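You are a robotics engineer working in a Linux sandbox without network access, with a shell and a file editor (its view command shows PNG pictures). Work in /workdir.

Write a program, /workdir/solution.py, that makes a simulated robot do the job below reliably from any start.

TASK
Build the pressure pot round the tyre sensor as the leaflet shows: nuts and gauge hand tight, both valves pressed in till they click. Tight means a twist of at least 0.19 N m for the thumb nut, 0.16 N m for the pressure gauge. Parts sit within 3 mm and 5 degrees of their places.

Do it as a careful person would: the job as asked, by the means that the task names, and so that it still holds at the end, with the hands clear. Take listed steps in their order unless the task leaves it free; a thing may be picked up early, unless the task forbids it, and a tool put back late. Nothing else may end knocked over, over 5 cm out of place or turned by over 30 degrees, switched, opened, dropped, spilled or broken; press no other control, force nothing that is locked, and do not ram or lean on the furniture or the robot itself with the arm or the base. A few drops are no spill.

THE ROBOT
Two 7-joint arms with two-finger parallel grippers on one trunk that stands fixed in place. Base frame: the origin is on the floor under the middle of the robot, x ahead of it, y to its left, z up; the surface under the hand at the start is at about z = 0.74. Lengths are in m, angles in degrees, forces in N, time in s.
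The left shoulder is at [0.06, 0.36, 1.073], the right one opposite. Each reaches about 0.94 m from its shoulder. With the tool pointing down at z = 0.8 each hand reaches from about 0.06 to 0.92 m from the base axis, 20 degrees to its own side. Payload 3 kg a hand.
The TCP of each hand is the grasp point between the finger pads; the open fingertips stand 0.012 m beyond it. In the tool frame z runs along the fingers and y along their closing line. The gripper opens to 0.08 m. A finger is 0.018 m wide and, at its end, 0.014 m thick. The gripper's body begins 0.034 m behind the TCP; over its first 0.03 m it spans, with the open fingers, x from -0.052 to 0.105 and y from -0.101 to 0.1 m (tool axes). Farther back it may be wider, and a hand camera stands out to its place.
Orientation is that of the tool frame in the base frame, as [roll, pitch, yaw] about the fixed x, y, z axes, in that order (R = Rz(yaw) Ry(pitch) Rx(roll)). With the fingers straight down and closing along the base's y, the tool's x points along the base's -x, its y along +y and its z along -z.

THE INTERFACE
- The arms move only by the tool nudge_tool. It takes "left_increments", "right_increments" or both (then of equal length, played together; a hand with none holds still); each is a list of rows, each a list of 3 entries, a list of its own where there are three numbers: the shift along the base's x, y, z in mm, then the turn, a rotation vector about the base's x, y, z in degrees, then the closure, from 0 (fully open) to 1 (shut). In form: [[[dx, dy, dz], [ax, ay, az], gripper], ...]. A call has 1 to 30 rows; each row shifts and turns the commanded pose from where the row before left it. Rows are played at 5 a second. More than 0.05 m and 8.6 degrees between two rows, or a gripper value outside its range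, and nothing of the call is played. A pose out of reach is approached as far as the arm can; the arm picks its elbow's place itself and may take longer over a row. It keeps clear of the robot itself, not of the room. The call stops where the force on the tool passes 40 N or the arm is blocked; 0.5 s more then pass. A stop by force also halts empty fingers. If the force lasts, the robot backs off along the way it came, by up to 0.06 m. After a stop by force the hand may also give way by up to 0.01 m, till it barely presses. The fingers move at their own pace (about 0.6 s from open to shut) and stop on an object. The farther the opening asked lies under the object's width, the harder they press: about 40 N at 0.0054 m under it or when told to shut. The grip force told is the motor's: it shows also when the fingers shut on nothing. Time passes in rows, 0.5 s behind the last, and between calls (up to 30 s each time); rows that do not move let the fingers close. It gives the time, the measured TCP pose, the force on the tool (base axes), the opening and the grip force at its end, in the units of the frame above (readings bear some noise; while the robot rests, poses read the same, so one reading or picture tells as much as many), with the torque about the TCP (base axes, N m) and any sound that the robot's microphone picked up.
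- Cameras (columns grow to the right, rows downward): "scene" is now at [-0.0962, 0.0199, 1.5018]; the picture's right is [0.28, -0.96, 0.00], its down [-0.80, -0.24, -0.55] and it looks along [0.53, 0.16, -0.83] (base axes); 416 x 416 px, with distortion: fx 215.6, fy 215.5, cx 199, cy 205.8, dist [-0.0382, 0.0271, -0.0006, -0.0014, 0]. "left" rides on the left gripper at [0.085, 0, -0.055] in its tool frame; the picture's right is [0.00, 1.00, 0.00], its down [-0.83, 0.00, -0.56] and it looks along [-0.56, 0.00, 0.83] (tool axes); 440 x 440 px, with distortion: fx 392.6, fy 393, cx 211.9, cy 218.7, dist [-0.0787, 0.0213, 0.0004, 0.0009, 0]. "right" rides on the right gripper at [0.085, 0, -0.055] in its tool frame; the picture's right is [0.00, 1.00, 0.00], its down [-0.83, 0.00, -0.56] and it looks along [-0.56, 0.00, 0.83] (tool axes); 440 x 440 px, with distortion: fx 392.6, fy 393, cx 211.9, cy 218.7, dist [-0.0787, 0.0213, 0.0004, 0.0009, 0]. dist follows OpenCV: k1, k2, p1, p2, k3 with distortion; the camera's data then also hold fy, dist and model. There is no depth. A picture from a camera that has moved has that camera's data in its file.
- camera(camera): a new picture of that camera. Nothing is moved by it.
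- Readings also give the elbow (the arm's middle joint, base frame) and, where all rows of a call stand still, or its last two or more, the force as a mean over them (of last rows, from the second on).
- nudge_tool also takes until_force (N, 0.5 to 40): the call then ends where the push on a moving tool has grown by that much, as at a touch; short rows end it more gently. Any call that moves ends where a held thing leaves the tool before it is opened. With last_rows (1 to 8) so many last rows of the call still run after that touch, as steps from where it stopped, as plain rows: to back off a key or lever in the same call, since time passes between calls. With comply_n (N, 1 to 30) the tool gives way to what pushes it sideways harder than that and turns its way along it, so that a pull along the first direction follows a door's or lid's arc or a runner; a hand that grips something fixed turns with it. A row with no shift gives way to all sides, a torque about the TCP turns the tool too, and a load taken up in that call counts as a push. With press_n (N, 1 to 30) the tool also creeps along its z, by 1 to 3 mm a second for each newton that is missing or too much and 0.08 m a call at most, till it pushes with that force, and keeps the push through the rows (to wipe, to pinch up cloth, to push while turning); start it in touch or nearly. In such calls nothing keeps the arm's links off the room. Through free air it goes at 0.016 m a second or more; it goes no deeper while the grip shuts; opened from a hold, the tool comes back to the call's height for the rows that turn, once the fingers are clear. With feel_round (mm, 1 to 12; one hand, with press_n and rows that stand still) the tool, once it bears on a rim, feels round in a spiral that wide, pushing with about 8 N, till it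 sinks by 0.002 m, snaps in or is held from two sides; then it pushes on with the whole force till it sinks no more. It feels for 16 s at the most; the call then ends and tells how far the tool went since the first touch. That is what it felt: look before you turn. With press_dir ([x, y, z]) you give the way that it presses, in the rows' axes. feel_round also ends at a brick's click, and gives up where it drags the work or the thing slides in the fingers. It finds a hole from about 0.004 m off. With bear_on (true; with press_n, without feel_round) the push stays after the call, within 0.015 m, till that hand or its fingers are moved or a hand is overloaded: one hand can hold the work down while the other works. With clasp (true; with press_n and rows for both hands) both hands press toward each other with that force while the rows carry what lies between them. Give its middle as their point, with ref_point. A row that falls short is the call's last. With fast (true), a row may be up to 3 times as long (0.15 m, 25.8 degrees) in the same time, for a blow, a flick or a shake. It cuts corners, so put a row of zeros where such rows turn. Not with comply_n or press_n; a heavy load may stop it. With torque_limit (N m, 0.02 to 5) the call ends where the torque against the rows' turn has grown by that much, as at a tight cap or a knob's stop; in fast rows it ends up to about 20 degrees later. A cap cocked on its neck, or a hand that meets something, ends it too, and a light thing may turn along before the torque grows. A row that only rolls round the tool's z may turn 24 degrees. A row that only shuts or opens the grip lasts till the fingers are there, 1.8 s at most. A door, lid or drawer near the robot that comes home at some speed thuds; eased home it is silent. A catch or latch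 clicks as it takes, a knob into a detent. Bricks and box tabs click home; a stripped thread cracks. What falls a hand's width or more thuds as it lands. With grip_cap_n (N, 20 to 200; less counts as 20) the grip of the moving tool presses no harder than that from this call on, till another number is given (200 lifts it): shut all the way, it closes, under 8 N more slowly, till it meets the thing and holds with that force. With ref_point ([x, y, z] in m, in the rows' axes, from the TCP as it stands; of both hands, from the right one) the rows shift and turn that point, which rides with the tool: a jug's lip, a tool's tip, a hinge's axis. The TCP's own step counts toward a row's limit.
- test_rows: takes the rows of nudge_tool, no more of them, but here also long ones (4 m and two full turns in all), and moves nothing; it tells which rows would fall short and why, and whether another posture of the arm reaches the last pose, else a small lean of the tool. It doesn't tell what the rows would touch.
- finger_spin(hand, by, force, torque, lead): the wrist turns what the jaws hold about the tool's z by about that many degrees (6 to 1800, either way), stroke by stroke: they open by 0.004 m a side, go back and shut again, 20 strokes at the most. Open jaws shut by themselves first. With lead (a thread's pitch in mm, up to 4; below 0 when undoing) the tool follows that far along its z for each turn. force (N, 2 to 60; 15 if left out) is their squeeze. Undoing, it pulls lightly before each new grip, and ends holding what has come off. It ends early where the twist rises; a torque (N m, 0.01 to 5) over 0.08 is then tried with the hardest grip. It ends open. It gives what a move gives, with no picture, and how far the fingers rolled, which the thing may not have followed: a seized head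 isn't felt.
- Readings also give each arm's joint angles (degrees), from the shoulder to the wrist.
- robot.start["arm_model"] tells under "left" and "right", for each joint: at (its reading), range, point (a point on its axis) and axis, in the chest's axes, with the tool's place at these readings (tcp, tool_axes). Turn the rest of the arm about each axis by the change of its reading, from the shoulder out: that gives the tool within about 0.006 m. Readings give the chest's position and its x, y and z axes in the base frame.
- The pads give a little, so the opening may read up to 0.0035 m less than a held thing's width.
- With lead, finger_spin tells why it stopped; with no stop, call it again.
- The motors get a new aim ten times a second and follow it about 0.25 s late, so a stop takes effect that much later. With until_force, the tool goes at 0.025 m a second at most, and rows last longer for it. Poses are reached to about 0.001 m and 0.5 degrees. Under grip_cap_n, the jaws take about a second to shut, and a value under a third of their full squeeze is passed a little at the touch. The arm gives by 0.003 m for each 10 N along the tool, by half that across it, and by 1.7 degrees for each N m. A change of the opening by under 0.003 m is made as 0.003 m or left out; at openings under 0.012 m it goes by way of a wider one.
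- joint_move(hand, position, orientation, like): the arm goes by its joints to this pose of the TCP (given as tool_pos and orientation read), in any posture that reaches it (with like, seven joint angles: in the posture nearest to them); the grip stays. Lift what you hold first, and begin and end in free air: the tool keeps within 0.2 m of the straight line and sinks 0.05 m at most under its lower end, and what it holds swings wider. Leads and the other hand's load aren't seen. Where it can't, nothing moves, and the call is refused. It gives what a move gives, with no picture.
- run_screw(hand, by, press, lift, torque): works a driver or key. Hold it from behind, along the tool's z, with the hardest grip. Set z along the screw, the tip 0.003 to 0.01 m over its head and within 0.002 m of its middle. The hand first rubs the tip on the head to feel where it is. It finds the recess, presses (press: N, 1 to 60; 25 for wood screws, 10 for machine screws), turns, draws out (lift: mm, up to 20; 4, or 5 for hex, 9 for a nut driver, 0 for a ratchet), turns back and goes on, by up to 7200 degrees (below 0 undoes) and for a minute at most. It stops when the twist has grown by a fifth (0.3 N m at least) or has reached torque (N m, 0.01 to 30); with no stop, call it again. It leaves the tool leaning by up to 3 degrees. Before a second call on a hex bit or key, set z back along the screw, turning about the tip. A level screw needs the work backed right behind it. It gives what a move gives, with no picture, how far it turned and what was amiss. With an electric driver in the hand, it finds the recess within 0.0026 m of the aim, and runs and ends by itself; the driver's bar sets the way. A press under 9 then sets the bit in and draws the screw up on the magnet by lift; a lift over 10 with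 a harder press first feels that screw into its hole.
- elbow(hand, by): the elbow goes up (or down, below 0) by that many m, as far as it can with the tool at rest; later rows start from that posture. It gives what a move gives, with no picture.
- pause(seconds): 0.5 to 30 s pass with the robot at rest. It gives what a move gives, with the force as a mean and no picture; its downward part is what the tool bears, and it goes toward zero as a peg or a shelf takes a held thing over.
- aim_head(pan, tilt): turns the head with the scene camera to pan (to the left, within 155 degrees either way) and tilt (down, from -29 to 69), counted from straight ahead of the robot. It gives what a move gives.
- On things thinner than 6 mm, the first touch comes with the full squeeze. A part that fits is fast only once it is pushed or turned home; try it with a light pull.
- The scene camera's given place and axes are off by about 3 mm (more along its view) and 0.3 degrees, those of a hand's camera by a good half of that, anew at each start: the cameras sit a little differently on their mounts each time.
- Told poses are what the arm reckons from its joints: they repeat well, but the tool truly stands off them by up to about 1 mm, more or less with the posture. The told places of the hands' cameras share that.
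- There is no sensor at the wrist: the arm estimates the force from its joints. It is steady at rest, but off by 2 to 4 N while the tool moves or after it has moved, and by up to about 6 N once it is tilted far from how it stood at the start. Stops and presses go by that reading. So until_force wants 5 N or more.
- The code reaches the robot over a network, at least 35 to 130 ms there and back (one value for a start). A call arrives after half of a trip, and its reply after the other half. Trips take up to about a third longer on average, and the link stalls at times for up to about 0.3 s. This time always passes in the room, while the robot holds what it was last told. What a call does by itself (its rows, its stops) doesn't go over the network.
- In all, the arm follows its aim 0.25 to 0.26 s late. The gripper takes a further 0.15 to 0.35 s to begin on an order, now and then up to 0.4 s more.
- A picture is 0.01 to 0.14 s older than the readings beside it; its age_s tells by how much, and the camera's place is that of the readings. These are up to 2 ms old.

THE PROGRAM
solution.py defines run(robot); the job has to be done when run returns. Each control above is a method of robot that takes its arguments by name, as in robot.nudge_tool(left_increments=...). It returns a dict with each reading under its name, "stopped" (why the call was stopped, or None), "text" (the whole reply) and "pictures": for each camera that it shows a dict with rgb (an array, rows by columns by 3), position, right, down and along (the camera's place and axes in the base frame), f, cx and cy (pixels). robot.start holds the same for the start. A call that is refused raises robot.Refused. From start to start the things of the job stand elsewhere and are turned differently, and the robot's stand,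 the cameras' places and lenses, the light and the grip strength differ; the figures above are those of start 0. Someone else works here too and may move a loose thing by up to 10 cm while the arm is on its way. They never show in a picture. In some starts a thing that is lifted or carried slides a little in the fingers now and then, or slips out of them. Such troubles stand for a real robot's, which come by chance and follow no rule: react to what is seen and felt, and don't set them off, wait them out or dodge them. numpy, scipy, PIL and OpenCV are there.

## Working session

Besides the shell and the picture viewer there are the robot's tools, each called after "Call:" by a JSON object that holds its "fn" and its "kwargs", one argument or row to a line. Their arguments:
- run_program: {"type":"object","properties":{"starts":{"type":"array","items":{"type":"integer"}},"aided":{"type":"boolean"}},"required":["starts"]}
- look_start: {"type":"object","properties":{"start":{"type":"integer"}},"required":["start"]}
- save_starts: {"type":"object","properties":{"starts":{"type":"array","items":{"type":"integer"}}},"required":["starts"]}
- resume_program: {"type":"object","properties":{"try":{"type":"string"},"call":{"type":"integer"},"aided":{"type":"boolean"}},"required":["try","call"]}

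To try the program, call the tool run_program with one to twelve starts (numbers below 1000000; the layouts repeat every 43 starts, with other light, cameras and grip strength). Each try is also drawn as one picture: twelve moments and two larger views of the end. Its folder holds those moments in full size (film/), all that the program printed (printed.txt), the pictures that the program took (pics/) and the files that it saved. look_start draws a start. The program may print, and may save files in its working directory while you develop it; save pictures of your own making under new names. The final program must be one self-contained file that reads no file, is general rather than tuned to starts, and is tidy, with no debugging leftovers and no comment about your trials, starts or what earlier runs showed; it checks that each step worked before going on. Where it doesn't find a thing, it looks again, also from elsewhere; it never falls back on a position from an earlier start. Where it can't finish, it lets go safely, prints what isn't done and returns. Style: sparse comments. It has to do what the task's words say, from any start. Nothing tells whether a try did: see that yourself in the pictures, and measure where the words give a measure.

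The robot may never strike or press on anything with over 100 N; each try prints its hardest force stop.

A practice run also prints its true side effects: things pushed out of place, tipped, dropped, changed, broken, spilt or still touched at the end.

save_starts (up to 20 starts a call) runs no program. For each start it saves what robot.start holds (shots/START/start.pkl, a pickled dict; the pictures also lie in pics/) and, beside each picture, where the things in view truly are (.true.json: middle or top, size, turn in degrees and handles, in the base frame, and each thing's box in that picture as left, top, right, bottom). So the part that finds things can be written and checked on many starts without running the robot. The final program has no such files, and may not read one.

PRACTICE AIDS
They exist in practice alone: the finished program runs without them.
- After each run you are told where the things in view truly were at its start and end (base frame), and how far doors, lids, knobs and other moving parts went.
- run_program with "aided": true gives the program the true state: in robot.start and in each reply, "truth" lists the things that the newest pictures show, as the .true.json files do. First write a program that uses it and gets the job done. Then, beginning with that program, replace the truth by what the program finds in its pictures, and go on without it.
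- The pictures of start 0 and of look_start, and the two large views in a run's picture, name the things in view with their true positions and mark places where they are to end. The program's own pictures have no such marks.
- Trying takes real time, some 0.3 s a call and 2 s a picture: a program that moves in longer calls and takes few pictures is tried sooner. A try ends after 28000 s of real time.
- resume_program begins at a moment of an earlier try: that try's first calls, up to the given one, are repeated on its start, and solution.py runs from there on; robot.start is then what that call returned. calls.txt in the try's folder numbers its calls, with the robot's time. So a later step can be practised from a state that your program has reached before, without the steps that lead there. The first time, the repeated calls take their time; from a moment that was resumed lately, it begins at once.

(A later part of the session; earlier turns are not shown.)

View /workdir/v/m.jpg

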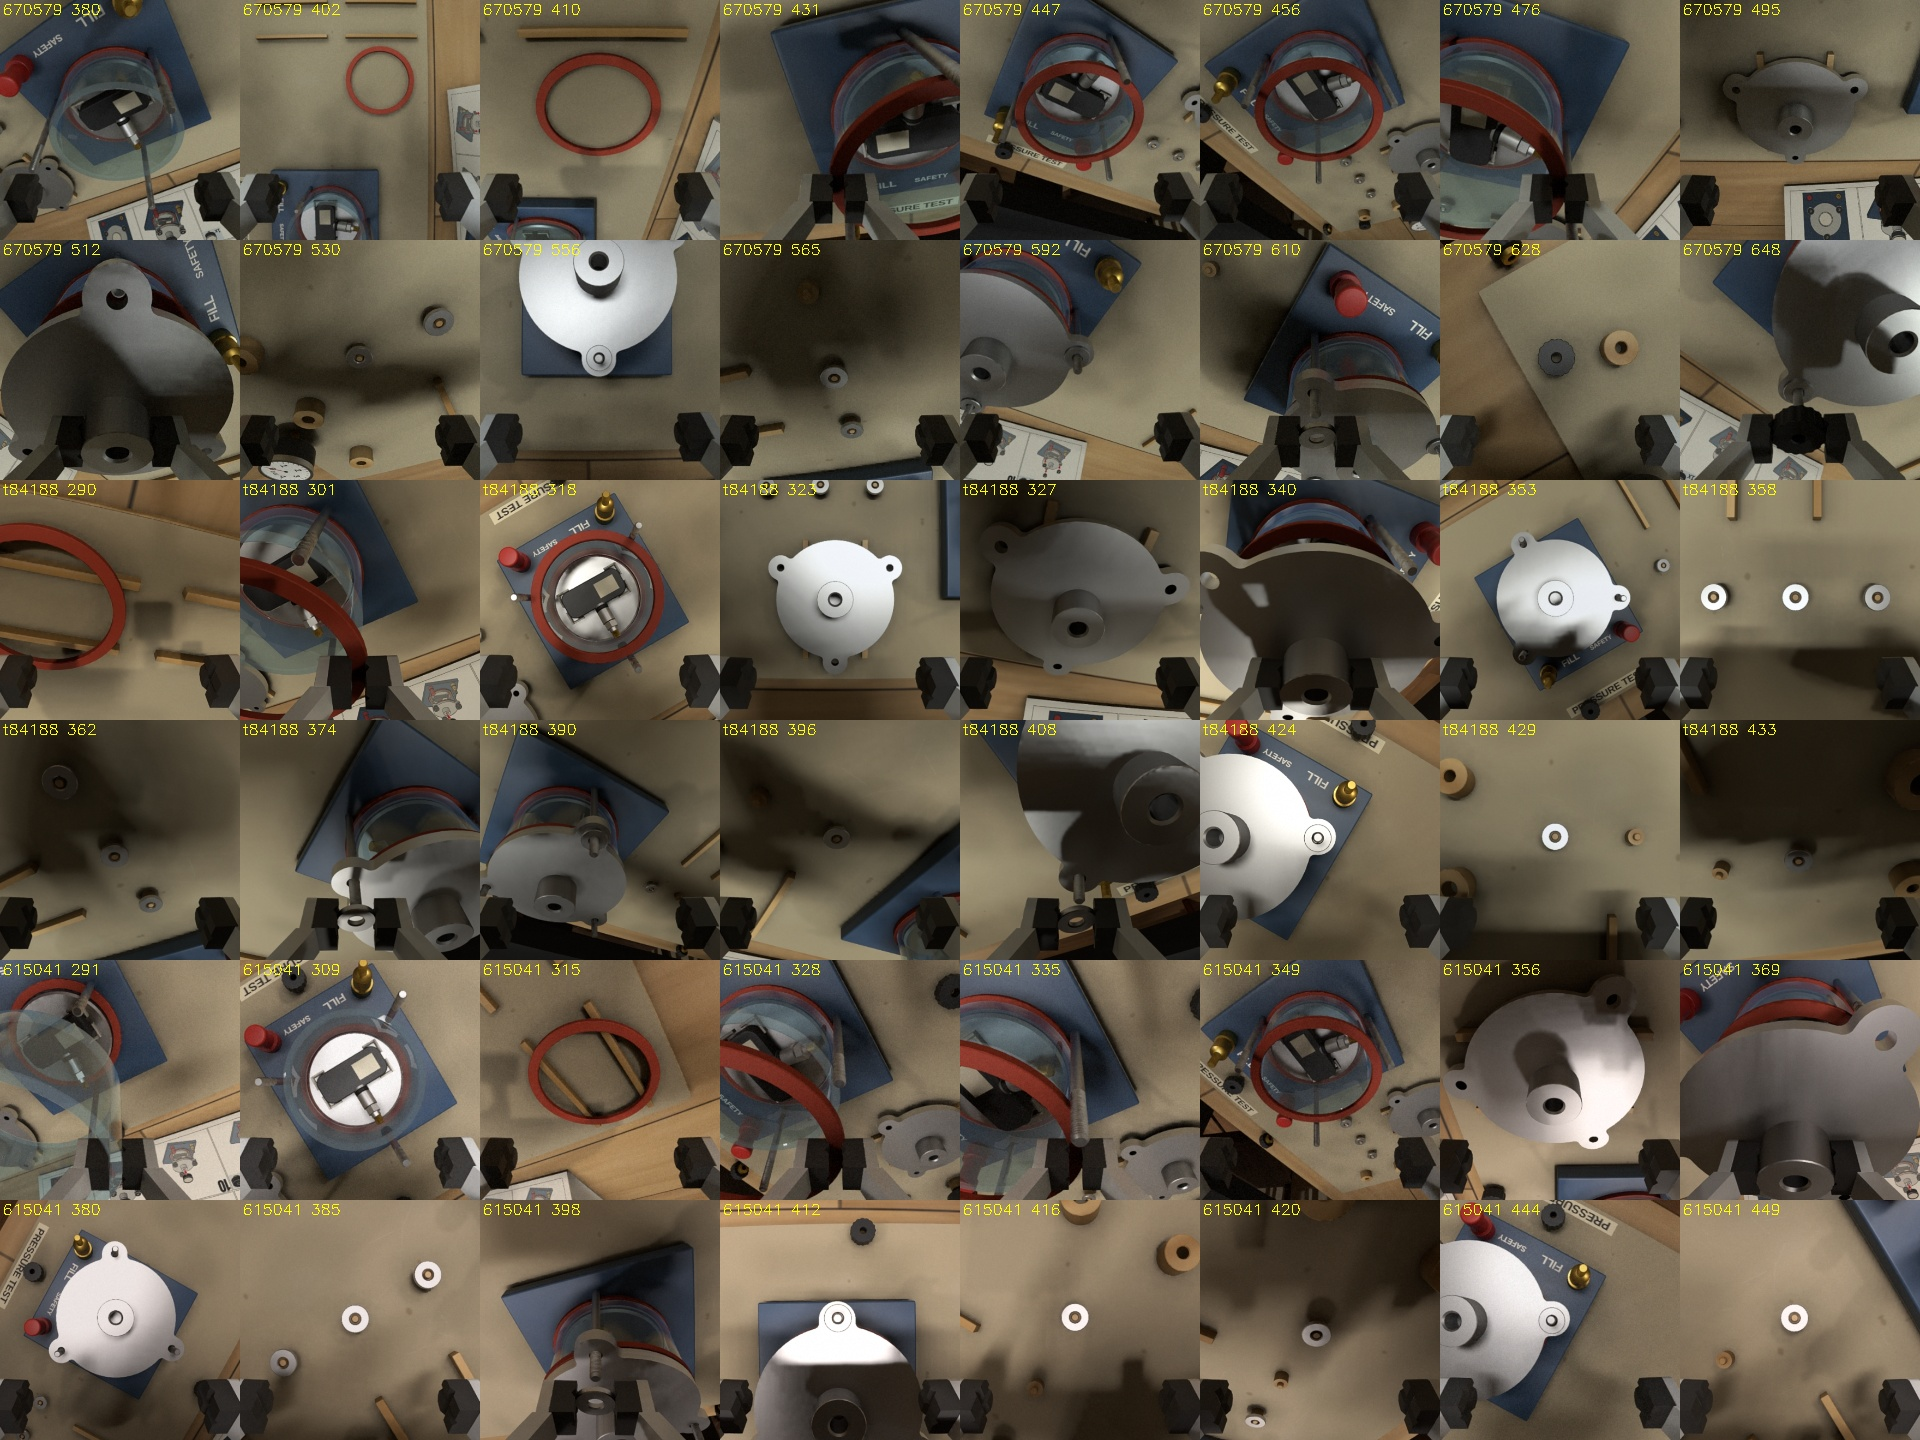

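```bash
cd /workdir/runs; for r in 047_* 048_* 049_*; do cmp -s $r/solution.py ../solution.py && s=same || s=DIFF; echo "== $r $s slips $(grep -c slipped $r/printed.txt)"; grep -v "tightened with\|pot is built" $r/printed.txt; done; cat 04[789]_*/printed.txt | grep "^nut: tight" | awk '{print $4}' | sort -n | sed -n '1,3p;$p' | xargs; cat 04[789]_*/printed.txt | grep "^gauge: tight" | awk '{print $4}' | sort -n | sed -n '1p;$p' | xargs; grep -n "open(\|truth\|#D" ../solution.py | head
```

```text
== 047_start272309 same slips 0
== 047_start786490 same slips 5
safety valve: the safety valve slipped out of the fingers
safety valve: the safety valve slipped out of the fingers
safety valve: the safety valve does not stand in its socket
sensor: the sensor slipped out of the fingers
seal: the seal slipped out of the fingers
gauge: the gauge slipped out of the fingers
== 047_start935722 same slips 2
tube: the tube slipped out of the fingers
seal: the seal does not sit in its place
seal: the seal does not sit in its place
washer: the washer slipped out of the fingers
== 047_start95169 same slips 0
== 048_start178304 same slips 0
sensor: the base is not where it was
== 048_start179845 same slips 0
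== 048_start322872 same slips 0
the fingers met something on the way to the filler valve
== 048_start801522 same slips 0
== 049_start367173 same slips 0
== 049_start615041 same slips 0
== 049_start670579 same slips 4
safety valve: the safety valve slipped out of the fingers
seal: the seal slipped out of the fingers
seal: the seal slipped out of the fingers
seal: the seal slipped out of the fingers
seal: the seal does not sit in its place
the nut has been moved
== 049_start84188 same slips 0
0.23 0.29 0.30 0.57
0.22 0.38
```

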